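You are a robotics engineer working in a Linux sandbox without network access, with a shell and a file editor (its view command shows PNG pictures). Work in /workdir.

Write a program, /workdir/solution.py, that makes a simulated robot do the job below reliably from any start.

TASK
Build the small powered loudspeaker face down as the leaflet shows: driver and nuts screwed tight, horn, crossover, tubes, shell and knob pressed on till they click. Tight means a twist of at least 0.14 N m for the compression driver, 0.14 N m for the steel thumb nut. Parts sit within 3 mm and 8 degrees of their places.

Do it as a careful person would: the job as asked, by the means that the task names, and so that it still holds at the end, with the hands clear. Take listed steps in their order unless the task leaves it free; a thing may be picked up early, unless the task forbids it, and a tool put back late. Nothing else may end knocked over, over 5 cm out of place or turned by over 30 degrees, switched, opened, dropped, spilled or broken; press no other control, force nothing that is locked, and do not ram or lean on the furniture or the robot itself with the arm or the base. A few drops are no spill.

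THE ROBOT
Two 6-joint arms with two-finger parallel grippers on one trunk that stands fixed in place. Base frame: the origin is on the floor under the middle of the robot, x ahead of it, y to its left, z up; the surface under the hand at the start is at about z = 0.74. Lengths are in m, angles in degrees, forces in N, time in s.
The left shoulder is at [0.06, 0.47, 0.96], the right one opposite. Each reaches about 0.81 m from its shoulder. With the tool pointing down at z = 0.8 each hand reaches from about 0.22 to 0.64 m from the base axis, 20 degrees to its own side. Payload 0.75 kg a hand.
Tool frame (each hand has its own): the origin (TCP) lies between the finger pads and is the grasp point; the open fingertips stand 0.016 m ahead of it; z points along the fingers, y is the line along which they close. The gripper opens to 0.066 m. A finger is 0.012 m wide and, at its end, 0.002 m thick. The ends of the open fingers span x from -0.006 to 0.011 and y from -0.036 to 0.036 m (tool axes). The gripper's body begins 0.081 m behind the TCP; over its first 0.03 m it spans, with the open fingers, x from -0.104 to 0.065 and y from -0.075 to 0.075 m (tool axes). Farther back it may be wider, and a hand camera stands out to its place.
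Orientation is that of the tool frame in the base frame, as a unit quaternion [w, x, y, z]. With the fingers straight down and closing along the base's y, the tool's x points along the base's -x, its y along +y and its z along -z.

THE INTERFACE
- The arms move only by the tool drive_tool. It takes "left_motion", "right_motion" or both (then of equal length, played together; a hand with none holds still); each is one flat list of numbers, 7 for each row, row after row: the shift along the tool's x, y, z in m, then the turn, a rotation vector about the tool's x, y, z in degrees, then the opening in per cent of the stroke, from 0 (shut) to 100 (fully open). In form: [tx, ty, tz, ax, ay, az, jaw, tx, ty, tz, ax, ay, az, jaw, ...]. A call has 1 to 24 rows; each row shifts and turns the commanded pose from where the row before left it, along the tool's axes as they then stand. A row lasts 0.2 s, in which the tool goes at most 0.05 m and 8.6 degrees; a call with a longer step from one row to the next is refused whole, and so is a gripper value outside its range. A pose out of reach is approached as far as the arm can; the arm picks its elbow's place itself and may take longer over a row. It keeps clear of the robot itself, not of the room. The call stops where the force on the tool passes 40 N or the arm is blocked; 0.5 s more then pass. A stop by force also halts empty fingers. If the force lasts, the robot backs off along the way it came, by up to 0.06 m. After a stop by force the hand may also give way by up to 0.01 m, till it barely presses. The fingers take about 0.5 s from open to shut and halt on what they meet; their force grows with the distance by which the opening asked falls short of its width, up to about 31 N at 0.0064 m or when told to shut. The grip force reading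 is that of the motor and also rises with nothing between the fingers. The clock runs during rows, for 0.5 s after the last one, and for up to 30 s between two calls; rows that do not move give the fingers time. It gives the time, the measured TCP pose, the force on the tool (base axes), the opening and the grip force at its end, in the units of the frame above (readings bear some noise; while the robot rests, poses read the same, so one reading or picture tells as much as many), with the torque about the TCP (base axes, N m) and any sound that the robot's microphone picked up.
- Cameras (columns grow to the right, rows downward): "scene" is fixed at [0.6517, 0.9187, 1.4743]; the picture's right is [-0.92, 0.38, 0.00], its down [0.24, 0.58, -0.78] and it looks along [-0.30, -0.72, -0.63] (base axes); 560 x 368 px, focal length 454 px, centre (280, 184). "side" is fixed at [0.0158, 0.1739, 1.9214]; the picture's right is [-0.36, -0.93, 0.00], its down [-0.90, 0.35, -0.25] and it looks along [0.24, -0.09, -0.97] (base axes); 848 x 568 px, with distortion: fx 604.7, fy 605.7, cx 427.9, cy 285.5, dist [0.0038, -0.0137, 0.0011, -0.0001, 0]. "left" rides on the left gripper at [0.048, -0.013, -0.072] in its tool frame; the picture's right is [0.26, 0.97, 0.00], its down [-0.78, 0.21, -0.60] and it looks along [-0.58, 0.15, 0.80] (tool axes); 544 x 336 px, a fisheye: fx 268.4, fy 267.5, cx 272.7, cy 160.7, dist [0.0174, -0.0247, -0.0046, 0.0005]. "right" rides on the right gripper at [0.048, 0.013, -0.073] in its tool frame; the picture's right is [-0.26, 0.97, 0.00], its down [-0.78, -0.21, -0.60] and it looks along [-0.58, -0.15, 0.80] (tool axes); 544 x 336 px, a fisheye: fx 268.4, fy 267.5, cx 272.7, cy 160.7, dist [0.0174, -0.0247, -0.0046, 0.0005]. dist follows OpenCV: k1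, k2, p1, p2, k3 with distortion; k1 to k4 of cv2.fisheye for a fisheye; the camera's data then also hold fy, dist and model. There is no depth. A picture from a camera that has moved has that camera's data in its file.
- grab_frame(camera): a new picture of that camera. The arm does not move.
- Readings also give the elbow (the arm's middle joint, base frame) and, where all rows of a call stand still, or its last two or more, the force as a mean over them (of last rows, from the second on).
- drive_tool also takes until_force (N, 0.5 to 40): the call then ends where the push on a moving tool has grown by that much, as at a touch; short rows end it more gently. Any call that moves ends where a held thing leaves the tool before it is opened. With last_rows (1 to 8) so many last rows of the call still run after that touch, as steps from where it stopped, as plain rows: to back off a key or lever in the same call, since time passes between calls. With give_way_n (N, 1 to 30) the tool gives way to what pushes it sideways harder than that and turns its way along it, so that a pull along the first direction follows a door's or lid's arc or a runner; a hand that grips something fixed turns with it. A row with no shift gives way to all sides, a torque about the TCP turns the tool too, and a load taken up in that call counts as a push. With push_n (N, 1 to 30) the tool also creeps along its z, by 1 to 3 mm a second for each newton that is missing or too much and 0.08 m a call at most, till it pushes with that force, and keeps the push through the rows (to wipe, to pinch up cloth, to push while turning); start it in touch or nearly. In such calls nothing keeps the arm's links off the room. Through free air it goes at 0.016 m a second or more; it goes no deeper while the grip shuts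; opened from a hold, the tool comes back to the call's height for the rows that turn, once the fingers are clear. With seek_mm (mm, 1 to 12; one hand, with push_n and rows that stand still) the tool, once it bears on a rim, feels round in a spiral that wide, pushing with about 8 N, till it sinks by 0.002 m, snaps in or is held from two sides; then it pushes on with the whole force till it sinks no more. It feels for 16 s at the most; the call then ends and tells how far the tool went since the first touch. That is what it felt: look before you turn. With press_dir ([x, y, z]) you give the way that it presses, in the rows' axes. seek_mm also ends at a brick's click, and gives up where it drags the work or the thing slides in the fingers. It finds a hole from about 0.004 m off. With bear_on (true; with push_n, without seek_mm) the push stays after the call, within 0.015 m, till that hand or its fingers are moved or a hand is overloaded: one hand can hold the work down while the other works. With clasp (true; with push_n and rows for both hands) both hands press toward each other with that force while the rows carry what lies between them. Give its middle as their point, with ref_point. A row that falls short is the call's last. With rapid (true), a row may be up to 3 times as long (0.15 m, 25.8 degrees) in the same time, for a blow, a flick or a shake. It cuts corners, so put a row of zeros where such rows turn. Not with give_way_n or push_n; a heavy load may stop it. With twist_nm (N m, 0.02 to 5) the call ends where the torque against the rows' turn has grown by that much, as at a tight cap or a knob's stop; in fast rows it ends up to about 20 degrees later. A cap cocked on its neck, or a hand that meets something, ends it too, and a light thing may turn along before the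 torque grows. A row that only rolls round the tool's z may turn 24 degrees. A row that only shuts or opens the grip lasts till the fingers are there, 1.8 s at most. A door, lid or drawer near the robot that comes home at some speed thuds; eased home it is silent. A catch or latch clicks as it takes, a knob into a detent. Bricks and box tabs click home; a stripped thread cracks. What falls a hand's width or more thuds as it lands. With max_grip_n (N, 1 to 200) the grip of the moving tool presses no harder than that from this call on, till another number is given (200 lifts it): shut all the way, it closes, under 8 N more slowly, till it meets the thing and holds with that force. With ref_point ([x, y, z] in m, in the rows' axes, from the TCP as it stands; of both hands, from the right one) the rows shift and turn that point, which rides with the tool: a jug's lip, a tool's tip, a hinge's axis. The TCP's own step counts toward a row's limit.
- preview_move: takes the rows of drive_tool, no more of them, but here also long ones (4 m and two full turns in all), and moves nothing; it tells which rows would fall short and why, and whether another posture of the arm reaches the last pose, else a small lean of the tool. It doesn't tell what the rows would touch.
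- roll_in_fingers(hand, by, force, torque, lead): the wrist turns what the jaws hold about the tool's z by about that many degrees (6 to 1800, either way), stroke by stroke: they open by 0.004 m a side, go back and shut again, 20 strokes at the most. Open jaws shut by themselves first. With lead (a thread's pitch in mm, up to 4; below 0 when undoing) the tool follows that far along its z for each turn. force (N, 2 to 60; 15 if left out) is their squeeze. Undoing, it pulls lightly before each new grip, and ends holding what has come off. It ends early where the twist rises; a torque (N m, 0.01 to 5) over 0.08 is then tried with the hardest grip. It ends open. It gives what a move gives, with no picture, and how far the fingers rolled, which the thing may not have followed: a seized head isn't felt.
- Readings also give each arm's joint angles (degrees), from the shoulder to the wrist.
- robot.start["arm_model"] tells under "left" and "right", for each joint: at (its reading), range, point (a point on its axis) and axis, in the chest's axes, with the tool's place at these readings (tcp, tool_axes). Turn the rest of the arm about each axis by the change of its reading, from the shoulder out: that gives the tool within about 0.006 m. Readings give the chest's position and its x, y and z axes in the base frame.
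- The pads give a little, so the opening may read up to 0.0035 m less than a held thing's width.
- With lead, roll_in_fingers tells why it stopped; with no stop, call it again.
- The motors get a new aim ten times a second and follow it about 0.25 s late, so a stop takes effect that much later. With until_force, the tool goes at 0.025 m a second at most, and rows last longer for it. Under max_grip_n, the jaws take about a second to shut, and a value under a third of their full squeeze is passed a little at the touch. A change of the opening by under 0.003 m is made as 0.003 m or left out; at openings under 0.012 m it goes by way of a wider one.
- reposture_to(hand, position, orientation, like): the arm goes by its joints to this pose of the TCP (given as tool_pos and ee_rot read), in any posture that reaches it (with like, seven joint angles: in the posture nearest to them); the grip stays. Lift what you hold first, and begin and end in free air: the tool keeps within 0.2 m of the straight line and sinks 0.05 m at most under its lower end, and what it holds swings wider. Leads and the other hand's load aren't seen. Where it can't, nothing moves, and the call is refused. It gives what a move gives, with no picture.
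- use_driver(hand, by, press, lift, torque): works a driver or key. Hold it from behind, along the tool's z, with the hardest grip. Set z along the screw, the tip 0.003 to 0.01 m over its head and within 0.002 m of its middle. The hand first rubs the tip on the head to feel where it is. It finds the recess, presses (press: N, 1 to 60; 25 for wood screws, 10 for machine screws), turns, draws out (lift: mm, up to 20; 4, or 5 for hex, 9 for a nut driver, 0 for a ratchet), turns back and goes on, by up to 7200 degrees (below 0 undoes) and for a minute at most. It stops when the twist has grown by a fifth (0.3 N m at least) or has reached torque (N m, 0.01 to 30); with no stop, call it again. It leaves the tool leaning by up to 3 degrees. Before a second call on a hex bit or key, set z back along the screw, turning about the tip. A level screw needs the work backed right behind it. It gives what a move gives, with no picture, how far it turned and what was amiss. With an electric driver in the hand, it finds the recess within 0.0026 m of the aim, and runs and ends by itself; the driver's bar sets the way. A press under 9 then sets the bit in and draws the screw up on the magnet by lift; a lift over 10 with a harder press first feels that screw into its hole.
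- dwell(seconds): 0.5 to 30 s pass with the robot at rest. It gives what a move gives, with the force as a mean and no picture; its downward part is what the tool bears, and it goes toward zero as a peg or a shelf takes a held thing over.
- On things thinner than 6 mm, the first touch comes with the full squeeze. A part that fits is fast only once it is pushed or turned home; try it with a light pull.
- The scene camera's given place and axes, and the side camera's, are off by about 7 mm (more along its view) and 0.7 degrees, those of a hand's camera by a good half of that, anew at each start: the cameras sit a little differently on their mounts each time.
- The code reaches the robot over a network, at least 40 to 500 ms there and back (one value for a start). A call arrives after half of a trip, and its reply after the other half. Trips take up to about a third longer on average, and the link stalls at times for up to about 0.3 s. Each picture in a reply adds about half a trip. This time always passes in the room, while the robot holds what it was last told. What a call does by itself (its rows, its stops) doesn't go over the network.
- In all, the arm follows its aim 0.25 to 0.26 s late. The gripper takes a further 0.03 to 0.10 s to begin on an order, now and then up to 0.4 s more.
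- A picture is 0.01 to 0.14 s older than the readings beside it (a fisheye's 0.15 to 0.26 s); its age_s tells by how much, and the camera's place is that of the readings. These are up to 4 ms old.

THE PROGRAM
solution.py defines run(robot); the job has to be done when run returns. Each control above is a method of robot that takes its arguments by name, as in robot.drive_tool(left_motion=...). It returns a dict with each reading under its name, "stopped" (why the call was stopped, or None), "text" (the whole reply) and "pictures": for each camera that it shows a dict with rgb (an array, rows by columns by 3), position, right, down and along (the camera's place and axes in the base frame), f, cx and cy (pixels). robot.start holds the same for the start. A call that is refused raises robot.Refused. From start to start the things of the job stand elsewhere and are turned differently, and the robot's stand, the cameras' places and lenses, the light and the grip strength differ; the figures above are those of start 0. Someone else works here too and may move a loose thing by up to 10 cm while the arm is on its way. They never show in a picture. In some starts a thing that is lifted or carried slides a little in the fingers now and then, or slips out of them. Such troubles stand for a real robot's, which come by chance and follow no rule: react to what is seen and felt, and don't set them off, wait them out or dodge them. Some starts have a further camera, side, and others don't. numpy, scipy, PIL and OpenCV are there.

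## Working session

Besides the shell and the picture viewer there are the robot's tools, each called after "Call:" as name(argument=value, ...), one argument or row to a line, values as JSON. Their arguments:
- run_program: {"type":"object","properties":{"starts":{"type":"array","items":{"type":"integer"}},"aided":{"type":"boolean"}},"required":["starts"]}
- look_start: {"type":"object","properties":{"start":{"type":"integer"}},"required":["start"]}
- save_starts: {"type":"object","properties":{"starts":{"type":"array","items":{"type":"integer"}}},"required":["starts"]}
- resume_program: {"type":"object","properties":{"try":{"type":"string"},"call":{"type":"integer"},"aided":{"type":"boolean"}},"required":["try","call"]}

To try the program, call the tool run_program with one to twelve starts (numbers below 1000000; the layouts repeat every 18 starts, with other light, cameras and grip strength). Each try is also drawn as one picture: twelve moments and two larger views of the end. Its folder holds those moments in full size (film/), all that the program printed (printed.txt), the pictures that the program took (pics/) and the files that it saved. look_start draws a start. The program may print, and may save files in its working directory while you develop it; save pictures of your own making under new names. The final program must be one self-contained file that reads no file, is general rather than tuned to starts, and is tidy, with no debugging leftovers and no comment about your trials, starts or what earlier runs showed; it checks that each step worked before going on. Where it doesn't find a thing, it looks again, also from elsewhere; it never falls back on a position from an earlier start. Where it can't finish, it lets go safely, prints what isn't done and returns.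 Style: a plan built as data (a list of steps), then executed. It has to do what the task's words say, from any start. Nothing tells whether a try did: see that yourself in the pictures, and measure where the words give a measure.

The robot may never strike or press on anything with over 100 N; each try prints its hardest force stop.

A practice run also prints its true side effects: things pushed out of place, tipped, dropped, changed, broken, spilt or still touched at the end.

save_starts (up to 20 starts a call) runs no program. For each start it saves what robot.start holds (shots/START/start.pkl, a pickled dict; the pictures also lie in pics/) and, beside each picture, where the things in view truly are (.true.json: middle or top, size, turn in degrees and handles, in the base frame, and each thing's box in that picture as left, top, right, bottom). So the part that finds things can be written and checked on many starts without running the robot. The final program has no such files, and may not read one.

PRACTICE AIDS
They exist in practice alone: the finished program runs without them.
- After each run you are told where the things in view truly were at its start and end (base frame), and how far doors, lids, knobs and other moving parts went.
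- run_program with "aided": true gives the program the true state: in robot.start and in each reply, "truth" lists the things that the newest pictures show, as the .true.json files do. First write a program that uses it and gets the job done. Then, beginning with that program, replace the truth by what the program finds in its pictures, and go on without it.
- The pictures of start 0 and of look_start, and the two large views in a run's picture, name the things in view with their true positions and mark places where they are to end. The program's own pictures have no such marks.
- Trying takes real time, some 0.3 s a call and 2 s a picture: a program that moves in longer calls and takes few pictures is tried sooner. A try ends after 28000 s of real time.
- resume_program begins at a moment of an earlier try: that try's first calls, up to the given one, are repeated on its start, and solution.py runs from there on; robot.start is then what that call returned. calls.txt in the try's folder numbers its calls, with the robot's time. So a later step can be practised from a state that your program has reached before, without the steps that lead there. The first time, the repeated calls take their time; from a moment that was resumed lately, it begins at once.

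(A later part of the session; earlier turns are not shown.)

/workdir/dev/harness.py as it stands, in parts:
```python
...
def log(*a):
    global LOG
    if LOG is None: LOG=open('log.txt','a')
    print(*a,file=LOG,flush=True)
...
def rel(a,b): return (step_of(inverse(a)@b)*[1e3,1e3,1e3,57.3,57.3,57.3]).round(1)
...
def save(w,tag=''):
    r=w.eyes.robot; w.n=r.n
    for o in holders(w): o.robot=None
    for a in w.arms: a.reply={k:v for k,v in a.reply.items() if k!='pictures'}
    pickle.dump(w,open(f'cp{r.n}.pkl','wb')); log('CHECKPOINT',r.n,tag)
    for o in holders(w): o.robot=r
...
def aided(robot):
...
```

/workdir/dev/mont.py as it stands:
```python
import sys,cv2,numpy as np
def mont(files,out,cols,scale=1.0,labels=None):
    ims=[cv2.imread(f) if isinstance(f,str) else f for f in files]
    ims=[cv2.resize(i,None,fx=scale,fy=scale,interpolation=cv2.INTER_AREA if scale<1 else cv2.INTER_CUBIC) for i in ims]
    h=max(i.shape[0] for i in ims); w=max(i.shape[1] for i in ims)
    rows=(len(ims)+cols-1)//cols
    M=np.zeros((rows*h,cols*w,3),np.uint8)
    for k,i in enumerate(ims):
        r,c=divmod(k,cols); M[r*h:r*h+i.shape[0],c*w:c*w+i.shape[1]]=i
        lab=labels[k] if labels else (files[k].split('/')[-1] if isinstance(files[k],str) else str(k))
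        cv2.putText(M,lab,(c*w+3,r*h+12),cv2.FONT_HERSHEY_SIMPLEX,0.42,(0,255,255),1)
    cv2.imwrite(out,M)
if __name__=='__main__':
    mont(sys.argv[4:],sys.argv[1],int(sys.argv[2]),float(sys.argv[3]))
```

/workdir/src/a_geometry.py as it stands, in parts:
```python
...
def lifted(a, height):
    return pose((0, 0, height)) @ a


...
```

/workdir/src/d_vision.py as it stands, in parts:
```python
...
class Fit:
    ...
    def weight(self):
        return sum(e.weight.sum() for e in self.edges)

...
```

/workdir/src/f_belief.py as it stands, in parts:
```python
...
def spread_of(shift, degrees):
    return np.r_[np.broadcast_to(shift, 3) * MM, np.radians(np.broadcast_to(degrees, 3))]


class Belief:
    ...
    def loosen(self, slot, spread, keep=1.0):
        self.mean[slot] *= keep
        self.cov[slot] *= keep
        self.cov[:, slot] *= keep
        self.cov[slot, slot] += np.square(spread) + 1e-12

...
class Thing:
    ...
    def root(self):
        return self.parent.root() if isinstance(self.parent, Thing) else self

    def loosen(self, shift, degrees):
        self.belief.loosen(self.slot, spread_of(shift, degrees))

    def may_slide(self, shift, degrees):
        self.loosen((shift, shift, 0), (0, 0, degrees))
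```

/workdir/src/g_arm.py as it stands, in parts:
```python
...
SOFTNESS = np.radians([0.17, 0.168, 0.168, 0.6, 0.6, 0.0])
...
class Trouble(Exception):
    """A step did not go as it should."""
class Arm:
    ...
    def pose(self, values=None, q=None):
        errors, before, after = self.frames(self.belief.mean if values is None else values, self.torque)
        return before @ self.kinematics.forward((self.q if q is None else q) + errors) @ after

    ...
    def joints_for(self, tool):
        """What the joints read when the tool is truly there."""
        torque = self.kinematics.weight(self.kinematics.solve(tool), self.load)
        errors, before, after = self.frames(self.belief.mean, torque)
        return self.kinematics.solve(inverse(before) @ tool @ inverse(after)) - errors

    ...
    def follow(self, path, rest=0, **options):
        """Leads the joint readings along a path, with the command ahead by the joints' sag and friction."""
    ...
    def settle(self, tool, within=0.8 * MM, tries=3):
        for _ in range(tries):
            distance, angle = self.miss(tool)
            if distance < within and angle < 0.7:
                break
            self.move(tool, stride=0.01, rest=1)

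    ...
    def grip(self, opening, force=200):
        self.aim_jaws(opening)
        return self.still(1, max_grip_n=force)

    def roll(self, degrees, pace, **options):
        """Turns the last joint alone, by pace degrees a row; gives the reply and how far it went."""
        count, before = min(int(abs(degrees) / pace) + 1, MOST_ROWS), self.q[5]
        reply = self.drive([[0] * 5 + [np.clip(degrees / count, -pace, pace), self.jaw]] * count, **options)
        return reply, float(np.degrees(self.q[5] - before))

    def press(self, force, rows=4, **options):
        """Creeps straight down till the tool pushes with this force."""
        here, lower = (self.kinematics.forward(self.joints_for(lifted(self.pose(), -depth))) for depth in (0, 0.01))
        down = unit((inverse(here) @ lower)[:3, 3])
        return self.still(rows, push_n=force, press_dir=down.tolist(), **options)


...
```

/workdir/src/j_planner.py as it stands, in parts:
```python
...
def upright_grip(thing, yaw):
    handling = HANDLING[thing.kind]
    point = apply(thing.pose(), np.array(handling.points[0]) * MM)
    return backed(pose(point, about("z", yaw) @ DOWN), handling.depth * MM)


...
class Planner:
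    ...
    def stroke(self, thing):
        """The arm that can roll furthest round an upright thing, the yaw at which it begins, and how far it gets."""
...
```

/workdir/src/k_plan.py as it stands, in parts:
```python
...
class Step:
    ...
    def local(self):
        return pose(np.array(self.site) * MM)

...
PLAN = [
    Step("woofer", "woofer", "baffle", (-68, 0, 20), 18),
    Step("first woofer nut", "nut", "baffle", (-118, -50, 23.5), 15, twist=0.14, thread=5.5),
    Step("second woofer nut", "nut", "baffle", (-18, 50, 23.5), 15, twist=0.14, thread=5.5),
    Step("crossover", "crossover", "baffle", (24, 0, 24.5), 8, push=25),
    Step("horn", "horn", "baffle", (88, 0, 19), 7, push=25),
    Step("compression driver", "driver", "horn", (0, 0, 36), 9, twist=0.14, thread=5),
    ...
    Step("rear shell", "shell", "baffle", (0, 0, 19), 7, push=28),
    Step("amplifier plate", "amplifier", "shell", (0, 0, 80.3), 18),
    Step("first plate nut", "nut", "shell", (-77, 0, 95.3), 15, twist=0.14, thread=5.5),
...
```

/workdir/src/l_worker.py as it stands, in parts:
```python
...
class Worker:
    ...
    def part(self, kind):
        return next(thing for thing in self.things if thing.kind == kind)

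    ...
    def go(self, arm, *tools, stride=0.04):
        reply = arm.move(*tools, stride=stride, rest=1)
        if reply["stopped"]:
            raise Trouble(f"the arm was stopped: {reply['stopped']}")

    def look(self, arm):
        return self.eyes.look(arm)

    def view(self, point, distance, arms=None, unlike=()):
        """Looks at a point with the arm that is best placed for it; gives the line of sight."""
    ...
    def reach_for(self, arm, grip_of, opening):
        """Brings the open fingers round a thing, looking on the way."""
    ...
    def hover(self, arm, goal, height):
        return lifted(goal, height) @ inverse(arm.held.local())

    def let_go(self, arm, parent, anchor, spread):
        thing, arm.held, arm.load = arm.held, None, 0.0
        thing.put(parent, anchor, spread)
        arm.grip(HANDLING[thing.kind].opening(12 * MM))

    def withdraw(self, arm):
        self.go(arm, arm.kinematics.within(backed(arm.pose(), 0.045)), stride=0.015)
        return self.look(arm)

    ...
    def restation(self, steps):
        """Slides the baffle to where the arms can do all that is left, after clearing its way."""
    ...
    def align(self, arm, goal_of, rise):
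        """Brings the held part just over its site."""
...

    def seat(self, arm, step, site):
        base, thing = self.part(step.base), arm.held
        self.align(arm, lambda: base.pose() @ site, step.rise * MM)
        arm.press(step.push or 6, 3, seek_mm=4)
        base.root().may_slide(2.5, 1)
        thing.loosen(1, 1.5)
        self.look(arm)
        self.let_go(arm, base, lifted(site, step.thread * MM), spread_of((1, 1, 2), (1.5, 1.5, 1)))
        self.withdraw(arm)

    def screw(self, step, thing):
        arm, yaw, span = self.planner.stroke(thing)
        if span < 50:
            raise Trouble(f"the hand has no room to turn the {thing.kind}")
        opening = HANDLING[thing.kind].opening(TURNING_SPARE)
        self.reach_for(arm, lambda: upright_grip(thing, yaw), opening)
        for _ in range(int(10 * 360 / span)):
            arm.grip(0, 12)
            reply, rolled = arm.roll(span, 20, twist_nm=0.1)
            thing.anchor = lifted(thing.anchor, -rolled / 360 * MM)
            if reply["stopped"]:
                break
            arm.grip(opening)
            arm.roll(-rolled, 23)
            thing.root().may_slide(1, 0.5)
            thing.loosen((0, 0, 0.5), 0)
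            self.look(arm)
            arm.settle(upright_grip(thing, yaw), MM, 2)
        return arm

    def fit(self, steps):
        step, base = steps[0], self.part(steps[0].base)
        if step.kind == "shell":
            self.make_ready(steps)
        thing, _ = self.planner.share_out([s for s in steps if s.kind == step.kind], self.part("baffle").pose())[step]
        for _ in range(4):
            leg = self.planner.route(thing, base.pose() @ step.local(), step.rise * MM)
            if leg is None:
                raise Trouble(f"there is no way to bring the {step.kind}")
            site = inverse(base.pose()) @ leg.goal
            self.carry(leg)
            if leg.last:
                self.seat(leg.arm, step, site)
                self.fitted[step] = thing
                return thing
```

```bash
cd /workdir; cat dev/lib.py dev/harness.py dev/p4.py dev/last.sh dev/zoom.py dev/refit.py dev/r1.py
```

```text
"""dev loader: executes the src modules in one namespace"""
import glob,json,pickle,sys,time,os
for _f in sorted(glob.glob('/workdir/src/*.py')):
    exec(compile(open(_f).read(),_f,'exec'),globals())
from mont import mont
np.set_printoptions(suppress=True,precision=3,linewidth=200)
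def load(f):
    f=f[:-4] if f.endswith('.png') else f
    d=json.load(open(f+'.json')); d['rgb']=cv2.imread(f+'.png')[...,::-1]
    p=Picture(d); p.name=os.path.basename(f); return p
def draw(pic,edges,scale=2,crop=None,matches=False):
    im=cv2.resize(pic.rgb.astype(np.uint8)[...,::-1],None,fx=scale,fy=scale,interpolation=cv2.INTER_CUBIC)
    for e in edges:
        ok=(e.scores*np.exp(-.5*e.offsets**2)).max(1)>0.3 if hasattr(e,'scores') and len(e) else np.ones(len(e),bool)
        for p,o in zip(e.pixels,ok):
            cv2.circle(im,tuple(np.rint(((p+.5)*scale-.5)*8).astype(int)),6,(255,255,0) if o else (0,0,255),-1,cv2.LINE_AA,3)
    if crop is not None: im=im[max(0,int(crop[1]*scale)):int(crop[3]*scale),max(0,int(crop[0]*scale)):int(crop[2]*scale)]
    return im
def ortho(pic,place,z,x0,x1,y0,y1,res):
    """view of plane z (mm) of a body; place = body in camera; x right, y up"""
    X,Y=np.meshgrid(np.arange(x0,x1,res),np.arange(y1,y0,-res))
    P=np.stack([X,Y,0*X+z],-1)*MM
    im=pic.sample(pic.rgb,pic.project(apply(place,P)),cv2.INTER_CUBIC).clip(0,255).astype(np.uint8)[...,::-1].copy()
    st=10 if res<1 else 50
    for x in range(int(np.ceil(x0/st))*st,int(x1),st):
        for y in range(int(np.ceil(y0/st))*st,int(y1),st):
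            cv2.circle(im,(int((x-x0)/res),int((y1-y)/res)),2 if x%50==0 and y%50==0 else 1,(0,0,255) if x%50==0 and y%50==0 else (255,255,0),-1)
    return im
def shots(run):
    """pictures of a run (needs log.pkl) with the last readings before each"""
    log=pickle.load(open(f'/workdir/runs/{run}/log.pkl','rb'))
    files=sorted(f for f in glob.glob(f'/workdir/runs/{run}/pics/*.png') if '/000_' not in f)
    out=[];last=log[0][2]
    for n,kw,r in log[1:]:
        if 'left_tool_pos' in r: last=r
        if n=='grab_frame':
            p=load(files[len(out)]); p.hand=kw['camera']; p.reply=last; p.truth=r.get('truth'); out.append(p)
    return out,log
from scipy.spatial import cKDTree
def _outline(shape,eye,spacing,ref):
    """outline of shape with the sample counts of ref"""
    key=round(np.log(spacing)*4); spacing=np.exp(key/4); parts=[]
    def line(a,b,a0,b0):
        n=max(1,int(round(norm(b0-a0)/spacing))); return a+(np.arange(n)[:,None]+.5)/n*(b-a)
    for (a,b),(a0,b0) in zip(shape.lines,ref.lines): parts.append(line(a,b,a0,b0))
    for (x,y,z,r),r0 in zip(shape.rings,ref.rings):
        n=max(8,int(2*np.pi*r0[3]/spacing)); a=np.arange(n)*2*np.pi/n
        parts.append(np.c_[x+r*np.cos(a),y+r*np.sin(a),z+0*a])
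    def ends(c,side):
        x,y,r0,r1,z0,z1,_=c; away=np.hypot(eye[0]-x,eye[1]-y); at=r0+(r1-r0)*(eye[2]-z0)/(z1-z0)
        a=np.arctan2(eye[1]-y,eye[0]-x)+side*np.arccos(np.clip(at/away,-1,1))
        return [np.array([x+r*np.cos(a),y+r*np.sin(a),z]) for r,z in((r0,z0),(r1,z1))], z1-z0>1.5e-3 and abs(at)<away
    for c,c0 in zip(shape.cones,ref.cones):
        for side in(-1,1):
            e0,ok=ends(c0,side)
            if ok: parts.append(line(*ends(c,side)[0],*e0))
    return np.vstack(parts)
def fit_model(make,params,scene_of,spread,start=None,reaches=(6,4,3,2,2),spacing=3.0):
    """params: name->(value,sigma) ; scene_of(shape,x)"""
    names=[n for n in params if params[n][1]>0]; sig=np.array([params[n][1] for n in names]); ns=len(names)
    spread=np.asarray(spread,float); x=np.zeros(ns+len(spread))
    if start is not None: x[ns:]=start/spread
    def vals(u): 
        d={n:v[0] for n,v in params.items()}; d.update({n:params[n][0]+s*a for n,s,a in zip(names,sig,u)}); return d
    for reach in reaches:
        sh=make(**vals(x[:ns])); shs=[make(**vals(x[:ns]+0.02*np.eye(ns)[k])) for k in range(ns)]
        pl=lambda v:[p for view in scene_of(sh,v*spread) for _,p in view[1]]
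        ed=[];own=[]
        for pic,bodies,others,bd in scene_of(sh,x[ns:]*spread):
            for i,b in enumerate(bodies):
                ed.append(Edges(pic,*b,[*bodies[:i],*bodies[i+1:],*others],spacing,bd).search(reach)); own.append(b[0] is sh)
        base=[inverse(p) for p in pl(x[ns:])]
        chain=np.array([[small_step(b@p) for b,p in zip(base,pl(x[ns:]+1e-3*a))] for a in np.eye(len(spread))])/1e-3
        slopes=[]
        for i,e in enumerate(ed):
            J=np.zeros((len(e),ns))
            if own[i] and len(e):
                eye=inverse(e.place)[:3,3]; near=norm(np.clip(eye,sh.corners.min(0),sh.corners.max(0))-eye); sp=spacing*max(near,.07)/e.picture.focal[0]
                idx=cKDTree(_outline(sh,eye,sp,sh)).query(e.points)[1]
                for k in range(ns): J[:,k]=((_outline(shs[k],eye,sp,sh)[idx]-e.points)*e.jacobian[:,:3]).sum(1)/0.02
            slopes.append(np.c_[J,e.jacobian@chain[:,i].T])
        step=np.zeros(len(x))
        for blur in np.geomspace(max(.6*reach,.8),max(.2*reach,.6),8):
            I,g=np.eye(len(x)),-(x+step)
            for e,s in zip(ed,slopes):
                m,w=e.match(s@step,blur); w=w/(1.2*max(blur,1))**2; I+=s.T@(s*w[:,None]); g+=s.T@(w*m)
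            step+=np.linalg.solve(I,g)
        x=x+step
    sd=np.sqrt(np.diag(np.linalg.inv(I)))[:ns]*sig; v=vals(x[:ns])
    print(' '.join(f'{n}={v[n]:.2f}({s:.2f})' for n,s in zip(names,sd)))
    return v,x[ns:]*spread,ed
"""dev harness: logging wrapper, truth helpers"""
from lib import *
NAMES={'speaker baffle':'baffle','woofer':'woofer','amplifier plate':'amplifier','tweeter horn':'horn','compression driver':'driver','crossover board':'crossover','steel thumb nut':'nut','yellow volume knob':'knob','red port tube':'tube','rear shell':'shell'}
def true_pose(t):
    x,y,z=t['centre']; n=NAMES[t['name']]
    if n=='tube' and t['tilt']>45: return flat_pose(x,y,z,t['yaw'])@pose(rotation=about('x',90))@pose((0,0,-.0275))
    T=flat_pose(x,y,t['foot_top_z'][0] if t['foot_top_z'][0]>.742 else .74,t['yaw'])
    return T@pose((-.015,0,0)) if n=='shell' else T
def start_truth(s):
    th={}
    for c in('side','scene','left','right'):
        for t in json.load(open(f'/workdir/shots/{s%18}/pics/000_{c}.true.json'))['things']:
            if t['name'] in NAMES: th[(t['name'],tuple(t['centre']))]=t
    return [(NAMES[t['name']],true_pose(t)) for t in th.values()]
def start_no(): return int(os.getcwd().split('start')[-1].split('_')[0])
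def truth_of(rep):
    t=rep.get('truth') or []
    return t['things'] if isinstance(t,dict) else t
LOG=None
def log(*a):
    global LOG
    if LOG is None: LOG=open('log.txt','a')
    print(*a,file=LOG,flush=True)
import re
def extra(text):
    return ' | '.join(l for l in text.split('\n') if l and not re.match(r'(stopped in|left_|right_|chest|clock|left joints allow|right joints allow|truth)',l))[:600]
class Rec:
    def __init__(s,robot,n=0):
        s.r=robot; s.log=[]; s.start=robot.start; s.Refused=robot.Refused; s.n=n; s.truth=truth_of(robot.start)
    def __getattr__(s,name):
        if name.startswith('__'): raise AttributeError(name)
        def f(**kw):
            r=getattr(s.r,name)(**kw); s.n+=1
            s.log.append((name,kw,{k:v for k,v in r.items() if k!='pictures'}))
            if name=='grab_frame': s.truth=truth_of(r)
            else:
                h=kw.get('hand') or ('left' if 'left_motion' in kw else 'right')
                o={k:(len(v)//7 if k.endswith('motion') else np.round(v,2).tolist() if not isinstance(v,str) else v) for k,v in kw.items()}
                log(f"  #{s.n} t={r.get('clock')} {name} {o} pos={r.get(h+'_tool_pos')} F={r.get(h+'_wrist_force')} M={r.get(h+'_moment')} w={r.get(h+'_grip_width')} g={r.get(h+'_finger_force')} {'STOP '+str(r['stopped']) if r['stopped'] else ''} {extra(r['text'])}")
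            return r
        return f
def fmt(T): 
    return f"({T[0,3]*1e3:.1f},{T[1,3]*1e3:.1f},{T[2,3]*1e3:.1f}) yaw {yaw_of(T):.1f} tilt {angle_between(T[:3,2],UP):.1f}"
def true_room(room,things):
    b=[t for t in things if t.kind=='baffle'][0].pose()
    X,Y=np.meshgrid(CORNER[0]+CELL*np.arange(CELLS[0]),CORNER[1]+CELL*np.arange(CELLS[1]),indexing='ij')
    room.top=(X>max(b[0,3]-.26,.19))&(X<b[0,3]+.3)&(Y>-.54)&(Y<.66)
    lx=b[0,3]+.19
    room.ground=np.maximum(room.ground,np.where((X>lx)&(abs(Y-b[1,3])<.28),np.minimum(.745+(X-lx)*1.4,1.01),0)).astype(np.float32)
    room.top&=room.ground<.741
def show_room(room,f=None,extra=()):
    h=room.relief().heights; im=cv2.applyColorMap(np.clip((h-.74)/.13*255,0,255).astype(np.uint8),cv2.COLORMAP_TURBO)
    im[(h<.741)&room.top]=(200,230,200)
    for t,T in extra:
        p=apply(T,outline_of(t)); im[cells_of(p)]=0; cv2.polylines(im,[cv2.convexHull(np.stack(cells_of(p)[::-1],1).astype(np.int32))],True,(0,0,0))
    im=im[130:450,150:800][::-1,::-1].copy()
    if f: cv2.imwrite(f,im)
    return im

def rel(a,b): return (step_of(inverse(a)@b)*[1e3,1e3,1e3,57.3,57.3,57.3]).round(1)
def versus(robot,t):
    """estimate minus truth: x,y,z(foot),yaw, true tilt"""
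    c=[u for u in getattr(robot,'truth',[]) if NAMES.get(u['name'])==t.kind]
    if not c: return ''
    T=t.pose(); P=apply(T,t.shape.corners); mid=apply(T,(t.shape.corners.min(0)+t.shape.corners.max(0))/2)
    u=min(c,key=lambda u:norm(mid-u['centre'])); d=(mid-u['centre'])*1e3; h=HANDLING[t.kind]
    return f"[{d[0]:.0f},{d[1]:.0f},{d[2]:.0f}"+(f",{wrap(yaw_of(T)-u['yaw'],360/h.turns):.0f}d" if h.turns<ROUND else '')+(f" tilt {angle_between(T[:3,2],UP):.0f}/{u['tilt']}" if u['tilt'] not in(0,90) or t.parent is not None and not isinstance(t.parent,Thing) else '')+']'
_absorb=Eyes.absorb
def absorb(self,arm,picture,*a,**k):
    t=time.process_time(); r=_absorb(self,arm,picture,*a,**k); n=getattr(self.robot,'n',0)
    os.makedirs('fit',exist_ok=True); cv2.imwrite(f'fit/{n:04d}_{arm.hand}.jpg',draw(picture,r.values()),[cv2.IMWRITE_JPEG_QUALITY,85])
    pickle.dump((arm.hand,arm.camera(),arm.pose(),arm.opening,[(u.kind,u.pose(),u is arm.held,u.parent is not None) for u in self.things],getattr(self.robot,'truth',[]),picture.data),open(f'fit/{n:04d}.pkl','wb'))
    log(f"  #{n} look {arm.hand} {time.process_time()-t:.1f}s",' '.join(f'{t.kind[:4]}:{e.support():.2f}/{e.weight.sum():.0f}{versus(self.robot,t)}' for t,e in r.items()))
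    return r
Eyes.absorb=absorb
def brief(v):
    if isinstance(v,Leg): return f'Leg({v.arm.hand} {v.thing.kind} tilt {angle_between(-(v.thing.pose()@v.grip)[:3,2],UP):.0f} from {fmt(v.thing.pose())} to {fmt(v.goal)} cost {v.cost:.1f} last={v.last})'
    if isinstance(v,Arm): return v.hand
    if isinstance(v,Thing): return v.kind
    if isinstance(v,Step): return v.name
    if isinstance(v,np.ndarray) and v.shape==(4,4): return fmt(v)
    if isinstance(v,(float,int,str)): return str(v)
    return '_'
def trace(cls,*names):
    for name in names:
        def wrapped(self,*a,_f=getattr(cls,name),_n=name,**k):
            log(f'{_n}',' '.join(brief(v) for v in a)); return _f(self,*a,**k)
        setattr(cls,name,wrapped)
trace(Worker,'carry','lay','drag','seat','screw','fit','restation')
_let=Worker.let_go
def let_go(self,arm,parent,anchor,spread):
    log('let_go: held vs anchor',rel((parent.pose() if parent else np.eye(4))@anchor,arm.held.pose())); return _let(self,arm,parent,anchor,spread)
Worker.let_go=let_go
def holders(w): return (w.eyes,*w.arms)
def save(w,tag=''):
    r=w.eyes.robot; w.n=r.n
    for o in holders(w): o.robot=None
    for a in w.arms: a.reply={k:v for k,v in a.reply.items() if k!='pictures'}
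    pickle.dump(w,open(f'cp{r.n}.pkl','wb')); log('CHECKPOINT',r.n,tag)
    for o in holders(w): o.robot=r
def restore(robot,f):
    w=pickle.load(open(f,'rb')); r=Rec(robot,w.n)
    for o in holders(w): o.robot=r
    return w
def aided(robot):
    r=Rec(robot); w=Worker(r)
    for k,T in start_truth(start_no()): w.things.append(Thing(w.belief,k,T,spread_of((1,1,.2),(.1,.1,1))))
    true_room(w.room,w.things)
    for a in w.arms:
        p=Picture(robot.start['pictures'][a.hand]); w.eyes.find_seat(a,p); w.eyes.absorb(a,p)
    for a in w.arms:
        lines=[]
        for pt,d in(((.42,.15),.3),((.42,.4),.3),((.42,.1),.25)):
            lines.append(w.view(np.array([pt[0],pt[1]*(1 if a.hand=='left' else -1),.74]),d,[a],lines))
    return w

_init=Picture.__init__
def init(self,data): _init(self,data); self.data=data
Picture.__init__=init
class Frame: pass
def frames(run,only=None):
    fs=[f for f in sorted(glob.glob(f'/workdir/runs/{run}/fit/*.pkl')) if '0000' not in f]; ps=[f for f in sorted(glob.glob(f'/workdir/runs/{run}/pics/*.png')) if '/000_' not in f]
    for i,f in enumerate(fs):
        n=int(f[-8:-4])
        if only is not None and n not in only: continue
        d=pickle.load(open(f,'rb')); F=Frame(); F.n=n; F.run=run; F.hand,F.camera,F.tool,F.opening,F.things,F.truth=d[:6]
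        F.picture=Picture(d[6]) if len(d)>6 else load(ps[i]); v=inverse(F.camera); ap=pose((0,F.opening/2,0))
        F.fingers=[(FINGER,v@F.tool@ap),(FINGER,v@F.tool@MIRROR@ap)]; F.bodies=[(k,v@T) for k,T,*_ in F.things]
        yield F
"""dry run of the planner on all layouts"""
from harness import *
import harness; harness.log=lambda *a:None
class Fake: pass
def dry(s):
    r=Fake(); r.start=pickle.load(open(f'/workdir/shots/{s}/start.pkl','rb')); w=Worker(r); out=[]
    for k,T in start_truth(s): w.things.append(Thing(w.belief,k,T,spread_of(1,1)))
    true_room(w.room,w.things); ims=[]
    def tl(T): return '%.0f'%angle_between(-T[:3,2],UP)
    def carry(leg):
        out.append(f"{leg.thing.kind[:3]}{leg.arm.hand[0].upper()}{tl(leg.thing.pose()@leg.grip)}/{tl(leg.goal@leg.grip)}{'' if leg.last else '>'}"); leg.thing.put(None,leg.goal,spread_of(1,1)); w.cur=leg.thing
    def seat(arm,step,site): w.cur.put(w.part(step.base),site,spread_of(1,1))
    def drag(b,goal):
        rl=w.room.relief(b); leg=min(w.planner.legs(b,w.planner.takes(b,rl),goal,rl),key=lambda l:l.cost); carry(leg)
    w.carry,w.seat,w.drag=carry,seat,drag; t0=time.time()
    try:
        w.restation(PLAN)
        for i,st in enumerate(PLAN):
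            t=w.fit(PLAN[i:])
            if t is None: out.append('LOOP'); break
            if st.twist: a,y,sp=w.planner.stroke(t); out.append(f'({a and a.hand[0]}{sp:.0f})')
    except Trouble as e: out.append('FAIL '+str(e)); ims.append(show_room(w.room)); w.eyes.robot=w.arms[0].robot=w.arms[1].robot=w.carry=w.seat=w.drag=None; pickle.dump(w,open(f'/tmp/w{s}.pkl','wb'))
    print(s,'%.0fs'%(time.time()-t0),' '.join(out),flush=True); return ims
if __name__=='__main__':
    from multiprocessing import Pool
    ims=sum(Pool(2).map(dry,list(map(int,sys.argv[1:])) or range(18),1),[])
    if not ims: sys.exit()
    while len(ims)%4: ims.append(0*ims[0])
    cv2.imwrite('/workdir/view/a.png',cv2.resize(np.vstack([np.hstack(ims[i:i+4]) for i in range(0,len(ims),4)]),None,fx=.6,fy=.6,interpolation=cv2.INTER_AREA))
# usage: last.sh [start] [width] -> log of the newest run (of that start)
cd /workdir/runs; d=$(ls -d *start${1}*/ | sort | tail -1); echo $d; cut -c1-${2:-300} $d/log.txt
"""zoom.py run:n:kind:x,y,z:halfwidth_mm[:e] ...  crop round a point of a part; e = draw model"""
from harness import *
ims=[]
for a in sys.argv[1:]:
    r,n,k,p,h,*e=a.split(':'); F=next(frames(r,[int(n)])); P=np.array(list(map(float,p.split(','))))*MM
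    T=min([T for kk,T in F.bodies if kk==k],key=lambda T:norm(apply(T,P))); c=apply(T,P); px=F.picture.project(c); w=float(h)*MM*268/norm(c); s=220/w
    M=np.array([[s,0,220-s*px[0]],[0,s,220-s*px[1]]]); im=cv2.warpAffine(F.picture.rgb[...,::-1],M,(440,440),flags=cv2.INTER_CUBIC).clip(0,255); im=(255*(im/255)**.7).astype(np.uint8)
    if e:
        for q in Edges(F.picture,SHAPES[k],T,F.fingers,2.).pixels: cv2.circle(im,tuple(np.rint((M@[*q,1])*8).astype(int)),7,(255,255,0),-1,cv2.LINE_AA,3)
    ims.append(im)
while len(ims)%3 and len(ims)>3: ims.append(0*im)
cv2.imwrite('/workdir/view/a.png',np.vstack([np.hstack(ims[i:i+3]) for i in range(0,len(ims),3)]))
from harness import *
def refit(kind,make,params,sel,least=60,most=14,show=6,out='/workdir/view/a.png'):
    fr=[]
    for run,only in sel:
        for F in frames(run,only):
            c=[i for i,(k,T) in enumerate(F.bodies) if k==kind]
            F.i=min(c,key=lambda i:norm(F.bodies[i][1][:3,3])); F.T=F.bodies[F.i][1]
            F.others=[(SHAPES[k],T) for i,(k,T) in enumerate(F.bodies) if i!=F.i and norm(T[:3,3])<.45]+F.fingers
            e=Edges(F.picture,SHAPES[kind],F.T,F.others,4.).search(3); F.w=e.weight.sum()
            if F.w>least and e.support()>.4: fr.append(F)
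    fr=sorted(fr,key=lambda F:-F.w); fr=fr[:3*most][::max(1,min(3,len(fr)//most))][:most]; print([(F.run[:3],F.n) for F in fr])
    def scene(sh,x): return [(F.picture,[(sh,F.T@nudge(x[6*i:6*i+6]))],F.others,'table') for i,F in enumerate(fr)]
    v,x,ed=fit_model(make,params,scene,np.tile(spread_of(.7,.7),len(fr)),reaches=(6,5,4,3,2,2))
    print('support',np.round([e.support() for e in ed],2)); print('mean shift',(x.reshape(-1,6).mean(0)*[1e3,1e3,1e3,57,57,57]).round(2))
    ims=[]
    for F,e in list(zip(fr,ed))[::max(1,len(fr)//show)][:show]:
        lo,hi=e.pixels.min(0)-8,e.pixels.max(0)+8; s=min(560/(hi-lo)[0],400/(hi-lo)[1]); im=draw(F.picture,[e],s,(*lo,*hi)); c=np.zeros((400,560,3),np.uint8); im=im[:400,:560]; c[:im.shape[0],:im.shape[1]]=im; ims.append(c)
    while len(ims)%3: ims.append(0*ims[0])
    cv2.imwrite(out,np.vstack([np.hstack(ims[i:i+3]) for i in range(0,len(ims),3)])); return v
from refit import *
def baffle(cl,top,lx,ly,lw,lt,lh,sx,sy,wx,wr,sr,st,pr,pt,cx,cy,cr,ch,gr,gt,hx,ha,hb,ra,rb,rw,rt,rh,rla,rlb,tx,ty,tr,th):
    s=Shape().box('black',0,0,290,190,0,cl).box('wood',0,0,290,190,cl,top).spot('black',wx,0,wr,top)
    s.box('black',hx,0,ha,hb,top,top+.1,edges=BOX_EDGES[4:8])
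    def rail(m,x,q,foot,w,t,l,h):
        c=np.array([(foot+d*f,j*l/2,z) for d,z in((w,top),(t,h)) for f,j in((0,-1),(1,-1),(1,1),(0,1))]); s.hull(m,c@about('z',90*q).T+(x,0,0))
    for q in range(4):
        rail('wood',0,q,(sx,ly)[q%2],lw,lt,(sy,lx)[q%2],lh); rail('black',hx,q,(ra,rb)[q%2],-rw,-rt,(rla,rlb)[q%2],rh)
    for k in(-1,1):
        s.cone('steel',wx+k*50,k*50,sr,top,st).cone('white',wx+k*50,-k*50,pr,top,pt)
        s.cone('white',cx,k*cy,cr,top,ch).cone('white',cx,k*cy,gr,ch,gt).cone('black',tx,k*ty,tr,top,th)
    return s
P=dict(cl=(6,1),top=(19.5,1),lx=(241,2),ly=(85,1),lw=(5,1),lt=(3,1),lh=(26,1),sx=(134.5,1),sy=(141,2),wx=(-68,.5),wr=(52,1),sr=(2,.3),st=(37,1),pr=(2,.3),pt=(30.5,1),cx=(24,.5),cy=(47,.5),cr=(5,.5),ch=(24.5,1),gr=(1.8,.3),gt=(32,1),hx=(88,.5),ha=(46,1),hb=(66,1),ra=(34.6,1),rb=(44.5,1),rw=(4,1),rt=(3,1),rh=(25.3,1),rla=(60,1),rlb=(44,1),tx=(100,.5),ty=(64,.5),tr=(10.2,.5),th=(25.5,1))
refit('baffle',baffle,P,[('013_start1',range(3,48)),('013_start2',None)],200,14,3,'/workdir/view/b.png')
def woofer(t,pitch,hr,r0,r1,z1,mr,m0,m1,br,bl,h,sw,sa,sb,sz):
    s=Shape().box('plate',0,0,120,120,0,t).cone('black',0,0,r0,t,z1,r1).cone('brass',0,0,bl,z1,m0).cone('black',0,0,mr,m0,m1).cone('brass',0,0,br,m1,h)
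    for i,j in itertools.product((-1,1),(-1,1)): s.spot('steel',i*pitch,j*pitch,hr,t)
    for a in range(4):
        c=[(sa-3,-sw,t),(sa,-sw,t),(sa,sw,t),(sa-3,sw,t),(sb-3,-sw,sz),(sb,-sw,sz),(sb,sw,sz),(sb-3,sw,sz)]
        s.hull('plate',np.array(c)@about('z',90*a).T,[(1,5),(2,6),(1,2)])
    return s
P=dict(t=(3.5,1),pitch=(50,.5),hr=(3,.5),r0=(50.7,1),r1=(20,2),z1=(31,2),mr=(27,1),m0=(36,1),m1=(52,1),br=(25,1),bl=(25,1),h=(56,.3),sw=(6,.5),sa=(55,1),sb=(24,1),sz=(35,1))
refit('woofer',woofer,P,[('013_start1',range(3,46)),('013_start2',None)],120,12,3,'/workdir/view/c.png')
cv2.imwrite('/workdir/view/a.png',np.vstack([cv2.imread(f'/workdir/view/{c}.png') for c in 'bc']))
```

View /workdir/start0/pics/000_scene.png

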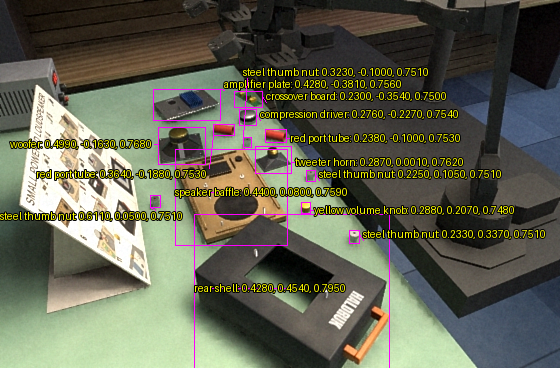

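```bash
cd /workdir; python3 - <<'E'
import re
p='src/l_worker.py'; s=open(p).read()
a=s.index('    def seat(self, arm, step, site):'); b=s.index('    def fit(self, steps):')
s=s[:a]+'''    def seat(self, arm, step, site):
        base, thing = self.part(step.base), arm.held

        def goal():
            return base.pose() @ site

        for attempt in range(5):
            self.align(arm, goal, step.rise * MM)
            low = self.hover(arm, goal(), max(step.rise - 9, step.thread) * MM)
            self.go(arm, low, stride=0.004)
            arm.bear_down(low, 3)
            base.root().may_slide(1.5, 0.7)
            thing.loosen(0.7, 1.5)
            self.look(arm)
            log('  entered?', rel(goal(), thing.pose()))
            if (thing.pose() - goal())[2, 3] < (step.rise - 3) * MM:
                break
        else:
            raise Trouble(f"the {step.kind} does not go in")
        for force in (8, 14, 20, 26, 32) if step.push else (4,):
            reply = arm.bear_down(self.hover(arm, goal(), step.thread * MM), force)
            log('  pushed', force, rel(goal(), thing.pose()))
            if "click" in reply["text"] or reply["stopped"]:
                break
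        self.go(arm, arm.pose())
        base.root().may_slide(1.5, 0.7)
        thing.loosen(0.7, 1.5)
        self.look(arm)
        self.let_go(arm, base, lifted(site, step.thread * MM), spread_of((1, 1, 2), (1.5, 1.5, 1)))
        self.withdraw(arm)
        log('  seated', rel(goal(), thing.pose()))

    def screw(self, step, thing):
        arm, yaw, span = self.planner.stroke(thing)
        if span < 50:
            raise Trouble(f"the hand has no room to turn the {thing.kind}")
        opening = HANDLING[thing.kind].opening(TURNING_SPARE)
        self.reach_for(arm, lambda: upright_grip(thing, yaw), opening)
        total = 0
        for _ in range(int(10 * 360 / span)):
            arm.grip(0, 12)
            reply, rolled = arm.roll(span, 20, twist_nm=0.1)
            total += rolled
            thing.anchor = lifted(thing.anchor, -rolled / 360 * MM)
            log('  rolled', rolled, total, thing.local()[2, 3])
            if reply["stopped"] and rolled < span - 50:
                arm.grip(0)
                for _ in range(2):
                    reply, more = arm.roll(24, 2, twist_nm=0.22)
                    log('  tightened', more)
                    rolled += more
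                    arm.grip(opening)
                    arm.grip(0)
                if reply["stopped"]:
                    break
            arm.grip(opening)
            arm.roll(-rolled, 23)
            thing.root().may_slide(1, 0.5)
            thing.loosen((0, 0, 0.5), 0)
            self.look(arm)
            arm.settle(upright_grip(thing, yaw), MM, 2)
        arm.grip(opening)
        thing.root().may_slide(1, 0.5)
        self.withdraw(arm)
        log('  screwed', rel(self.part(step.base).pose() @ step.local(), thing.pose()))

'''+s[b:]
open(p,'w').write(s)
p='src/g_arm.py'; s=open(p).read()
s=s.replace('''    def press(self, force''','''    def bear_down(self, tool, force):
        """Leads the command beyond a pose as far as the soft joints give to an upward force there."""
        goal = self.joints_for(tool)
        give = SOFTNESS * (self.kinematics.weight(goal, force / 9.81) - self.kinematics.weight(goal))
        return self.follow([self.q + share * (goal + give - self.q) for share in (0.5, 0.75, 0.9, 1)], rest=2)

    def press(self, force''')
open(p,'w').write(s)
p='src/k_plan.py'; s=open(p).read()
s=s.replace('(-68, 0, 20), 18','(-68, 0, 19.4), 18').replace('(24, 0, 24.5)','(24, 0, 24.8)').replace(', 19), 7',', 19.4), 7').replace('23.5), 15','23.6), 14').replace('80.3), 18','80.3), 18')
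open(p,'w').write(s)
E
cat >> dev/harness.py <<'E'
import lib; lib.log=lambda *a:log(*a); lib.rel=rel; lib.fmt=fmt
E
cat > solution.py <<'E'
import sys; sys.path.insert(0,'/workdir/dev')
from harness import *
import traceback
def run(robot):
    try:
        w=aided(robot); save(w,'calibrated')
        w.restation(PLAN); save(w,'station')
        b=w.part('baffle'); w.view(b.pose()[:3,3],.22)
        for i,step in enumerate(PLAN[:6]):
            t=w.fit(PLAN[i:]); save(w,step.name)
            if step.twist:
                arm=w.screw(step,t); save(w,step.name+' tight')
    except Exception:
        log(traceback.format_exc()); print(traceback.format_exc()[-200:])
E
cd dev; OMP_NUM_THREADS=1 python3 p4.py 0 3 4 7; grep -n "THREADS\|setNumThreads" *.py ../src/*.py
```

```text
3 19s nutL0/0> tubL2/2> bafL0/0 wooR24/24 nutR24/24 (l330) nutL8/8 (l329) croR8/8 horR0/0 driR0/0 (r329) tubL50/40> tubR16/16 tubR2/2> tubR50/40 sheL8/8 ampR0/0> ampR24/24 nutL0/0 (l319) nutR16/16 (r319) knoR16/16
0 24s knoL0/0> nutR0/0> horR0/0> bafL0/0 wooR24/24 nutL40/40> nutL0/0 (l330) nutL0/0 (l319) croR24/24 horR0/0 driR0/0 (r329) tubR2/2> tubR42/48 tubR42/48> tubR0/0 sheL0/0 ampR24/24 nutL8/8 (l320) nutR0/0 (r329) knoL8/8
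4 22s knoL0/0> nutL0/0> nutR0/0> bafL0/0 wooR40/40 nutL0/0 (l320) nutL0/0 (l330) croR24/24 horR8/8 driR16/16 (l329) tubR42/48> tubR24/24 tubR42/48 sheL0/0 ampR0/0> ampR40/40 nutL0/0 (l330) nutR16/16 (l329) knoL0/0
7 34s nutL0/0> nutL8/8> nutL0/0> tubR2/2> tubR10/10> driR16/16> horR0/0> wooR32/32> bafL0/0 wooR32/32 nutL0/0 (l320) nutL8/8 (l329) croR8/8 horR0/0 driR0/0 (r319) tubR50/40 tubR42/48> tubR0/0 knoR0/0> sheL0/0 ampR8/8> ampR24/24 nutL0/0 (l329) nutL24/24 (r319) knoR16/16
```

```bash
cd /workdir; sed -i 's/^import sys; sys.path.insert/import os; os.environ["OMP_NUM_THREADS"]=os.environ["OPENBLAS_NUM_THREADS"]="1"\nimport sys; sys.path.insert/' solution.py; sed -i 's/^from mont import mont/cv2.setNumThreads(1)\nfrom mont import mont/' dev/lib.py
```

```text
(no output)
```

Call:
run_program(
  starts=[0,3,4],
  aided=true,
)

```text
start 0: the program ran to its end; ended at 761 s after 428 calls; force stops 2, the hardest at 42 N; side effects: none; picture: runs/014_start0/film.png
truly, at the start (base frame, m): speaker baffle middle [0.44, 0.08, 0.759], turned -90.0 degrees; woofer middle [0.499, -0.163, 0.768], turned -98.0 degrees; amplifier plate middle [0.428, -0.381, 0.756], turned 11.0 degrees; tweeter horn middle [0.287, 0.001, 0.762], turned 94.0 degrees; compression driver middle [0.276, -0.227, 0.754], turned -90.0 degrees; crossover board middle [0.23, -0.354, 0.75], turned 18.0 degrees; red port tube middle [0.364, -0.188, 0.753], turned 53.0 degrees; red port tube middle [0.238, -0.1, 0.753], turned 46.0 degrees; rear shell middle [0.428, 0.454, 0.795], turned 120.0 degrees; steel thumb nut middle [0.233, 0.337, 0.751], turned 60.0 degrees; steel thumb nut middle [0.225, 0.105, 0.751], turned -33.0 degrees; steel thumb nut middle [0.323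, -0.1, 0.751], turned -102.0 degrees; steel thumb nut middle [0.611, 0.05, 0.751], turned 173.0 degrees; yellow volume knob middle [0.288, 0.207, 0.748], turned -124.0 degrees
truly, at the end (base frame, m): speaker baffle middle [0.353, 0.06, 0.759], turned -81.0 degrees; woofer middle [0.343, 0.127, 0.788], turned -81.0 degrees; amplifier plate middle [0.428, -0.381, 0.756], turned 11.0 degrees; tweeter horn middle [0.366, -0.027, 0.783], turned 99.0 degrees; compression driver middle [0.366, -0.027, 0.81], turned -51.0 degrees; crossover board middle [0.356, 0.036, 0.775], turned -81.0 degrees; red port tube middle [0.364, -0.188, 0.753], turned 53.0 degrees; red port tube middle [0.238, -0.1, 0.753], turned 46.0 degrees; rear shell middle [0.428, 0.454, 0.795], turned 120.0 degrees; steel thumb nut middle [0.399, 0.085, 0.775], turned 167.0 degrees; steel thumb nut middle [0.225, 0.105, 0.751], turned -33.0 degrees; steel thumb nut middle [0.354, -0.27, 0.751], turned -159.0 degrees; steel thumb nut middle [0.285, 0.169, 0.775], turned 79.0 degrees; yellow volume knob middle [0.295, 0.285, 0.748], turned -45.0 degrees; leaflet middle [0.751, 0.073, 0.873], turned -94.0 degrees
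truly, parts that move: bench power supply volts knob turns from 0 (shut) to 270 (open) degrees: 0 at the start, 0 to 0 on the way, 0 at the end; bench power supply amps knob turns from 0 (shut) to 270 (open) degrees: 0 at the start, 0 to 0 on the way, 0 at the end; power button slides from 0 (shut) to 2 (open) mm: -0 at the start, -0 to -0 on the way, -0 at the end

start 3: the program ran to its end; ended at 584 s after 352 calls; force stops 1, the hardest at 40 N; side effects: none; picture: runs/014_start3/film.png
truly, at the start (base frame, m): speaker baffle middle [0.505, 0.046, 0.759], turned -84.0 degrees; woofer middle [0.578, -0.21, 0.768], turned -85.0 degrees; amplifier plate middle [0.587, -0.415, 0.756], turned 105.0 degrees; tweeter horn middle [0.447, -0.199, 0.762], turned -80.0 degrees; compression driver middle [0.344, -0.31, 0.754], turned 80.0 degrees; crossover board middle [0.407, -0.502, 0.75], turned -120.0 degrees; red port tube middle [0.354, 0.046, 0.753], turned -27.0 degrees; red port tube middle [0.282, -0.04, 0.753], turned -101.0 degrees; rear shell middle [0.428, 0.361, 0.795], turned -2.0 degrees; steel thumb nut middle [0.275, 0.083, 0.751], turned 138.0 degrees; steel thumb nut middle [0.296, 0.195, 0.751], turned 164.0 degrees; steel thumb nut middle [0.309, -0.107, 0.751], turned 106.0 degrees; steel thumb nut middle [0.331, -0.162, 0.751], turned 162.0 degrees; yellow volume knob middle [0.348, -0.22, 0.748], turned -84.0 degrees; leaflet middle [0.765, 0.131, 0.873], turned -88.0 degrees
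truly, at the end (base frame, m): speaker baffle middle [0.403, 0.081, 0.759], turned -71.0 degrees; woofer middle [0.38, 0.145, 0.788], turned -70.0 degrees; amplifier plate middle [0.587, -0.415, 0.756], turned 105.0 degrees; tweeter horn middle [0.448, -0.197, 0.762], turned -80.0 degrees; compression driver middle [0.344, -0.31, 0.754], turned 80.0 degrees; crossover board middle [0.411, 0.058, 0.775], turned 109.0 degrees; red port tube middle [0.395, 0.539, 0.753], turned 149.0 degrees; red port tube middle [0.282, -0.04, 0.753], turned -101.0 degrees; rear shell middle [0.428, 0.361, 0.795], turned -2.0 degrees; steel thumb nut middle [0.317, 0.176, 0.775], turned -41.0 degrees; steel thumb nut middle [0.289, 0.209, 0.751], turned 172.0 degrees; steel thumb nut middle [0.444, 0.115, 0.775], turned 141.0 degrees; steel thumb nut middle [0.331, -0.162, 0.751], turned 162.0 degrees; yellow volume knob middle [0.348, -0.22, 0.748], turned -84.0 degrees; leaflet middle [0.765, 0.131, 0.873], turned -88.0 degrees
truly, parts that move: bench power supply volts knob turns from 0 (shut) to 270 (open) degrees: 0 at the start, 0 to 0 on the way, 0 at the end; power button slides from 0 (shut) to 2 (open) mm: -0 at the start, -0 to -0 on the way, -0 at the end; bench power supply amps knob turns from 0 (shut) to 270 (open) degrees: 0 at the start, 0 to 0 on the way, 0 at the end
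    raise Trouble(f"the arm was stopped: {reply['stopped']}")
lib.Trouble: the arm was stopped: stopped in row 4 (right hand): the held thing left the tool; the commanded pose is now the measured one

start 4: the program ran to its end; ended at 191 s after 107 calls; force stops 0; side effects: sp woofer is still touched; picture: runs/014_start4/film.png
truly, at the start (base frame, m): speaker baffle middle [0.49, 0.13, 0.759], turned -90.0 degrees; woofer middle [0.545, -0.112, 0.768], turned -79.0 degrees; amplifier plate middle [0.536, -0.322, 0.756], turned 165.0 degrees; tweeter horn middle [0.412, -0.101, 0.762], turned 14.0 degrees; compression driver middle [0.289, -0.094, 0.754], turned -97.0 degrees; crossover board middle [0.379, -0.273, 0.75], turned 20.0 degrees; red port tube middle [0.298, -0.251, 0.753], turned 78.0 degrees; red port tube middle [0.333, -0.404, 0.753], turned 46.0 degrees; rear shell middle [0.474, 0.511, 0.795], turned 77.0 degrees; steel thumb nut middle [0.337, 0.279, 0.751], turned -114.0 degrees; steel thumb nut middle [0.304, 0.091, 0.751], turned 121.0 degrees; steel thumb nut middle [0.345, -0.066, 0.751], turned 89.0 degrees; steel thumb nut middle [0.285, -0.162, 0.751], turned -6.0 degrees; yellow volume knob middle [0.356, 0.15, 0.748], turned -1.0 degrees
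truly, at the end (base frame, m): speaker baffle middle [0.375, 0.098, 0.759], turned -70.0 degrees; woofer middle [0.352, 0.161, 0.802], turned -70.0 degrees; amplifier plate middle [0.536, -0.322, 0.756], turned 165.0 degrees; tweeter horn middle [0.412, -0.101, 0.762], turned 14.0 degrees; compression driver middle [0.289, -0.094, 0.754], turned -97.0 degrees; crossover board middle [0.379, -0.273, 0.75], turned 20.0 degrees; red port tube middle [0.298, -0.251, 0.753], turned 78.0 degrees; red port tube middle [0.333, -0.404, 0.753], turned 46.0 degrees; rear shell middle [0.474, 0.511, 0.795], turned 77.0 degrees; steel thumb nut middle [0.337, 0.279, 0.751], turned -114.0 degrees; steel thumb nut middle [0.594, 0.345, 0.751], turned -55.0 degrees; steel thumb nut middle [0.265, -0.029, 0.751], turned 45.0 degrees; steel thumb nut middle [0.285, -0.162, 0.751], turned -6.0 degrees; yellow volume knob middle [0.311, 0.344, 0.748], turned 30.0 degrees; leaflet middle [0.779, 0.117, 0.873], turned -96.0 degrees
truly, parts that move: bench power supply volts knob turns from 0 (shut) to 270 (open) degrees: 0 at the start, 0 to 0 on the way, 0 at the end
6, in go
    raise Trouble(f"the arm was stopped: {reply['stopped']}")
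lib.Trouble: the arm was stopped: stopped in row 3 (right hand): the arm was blocked; the commanded pose is now the measured one
```

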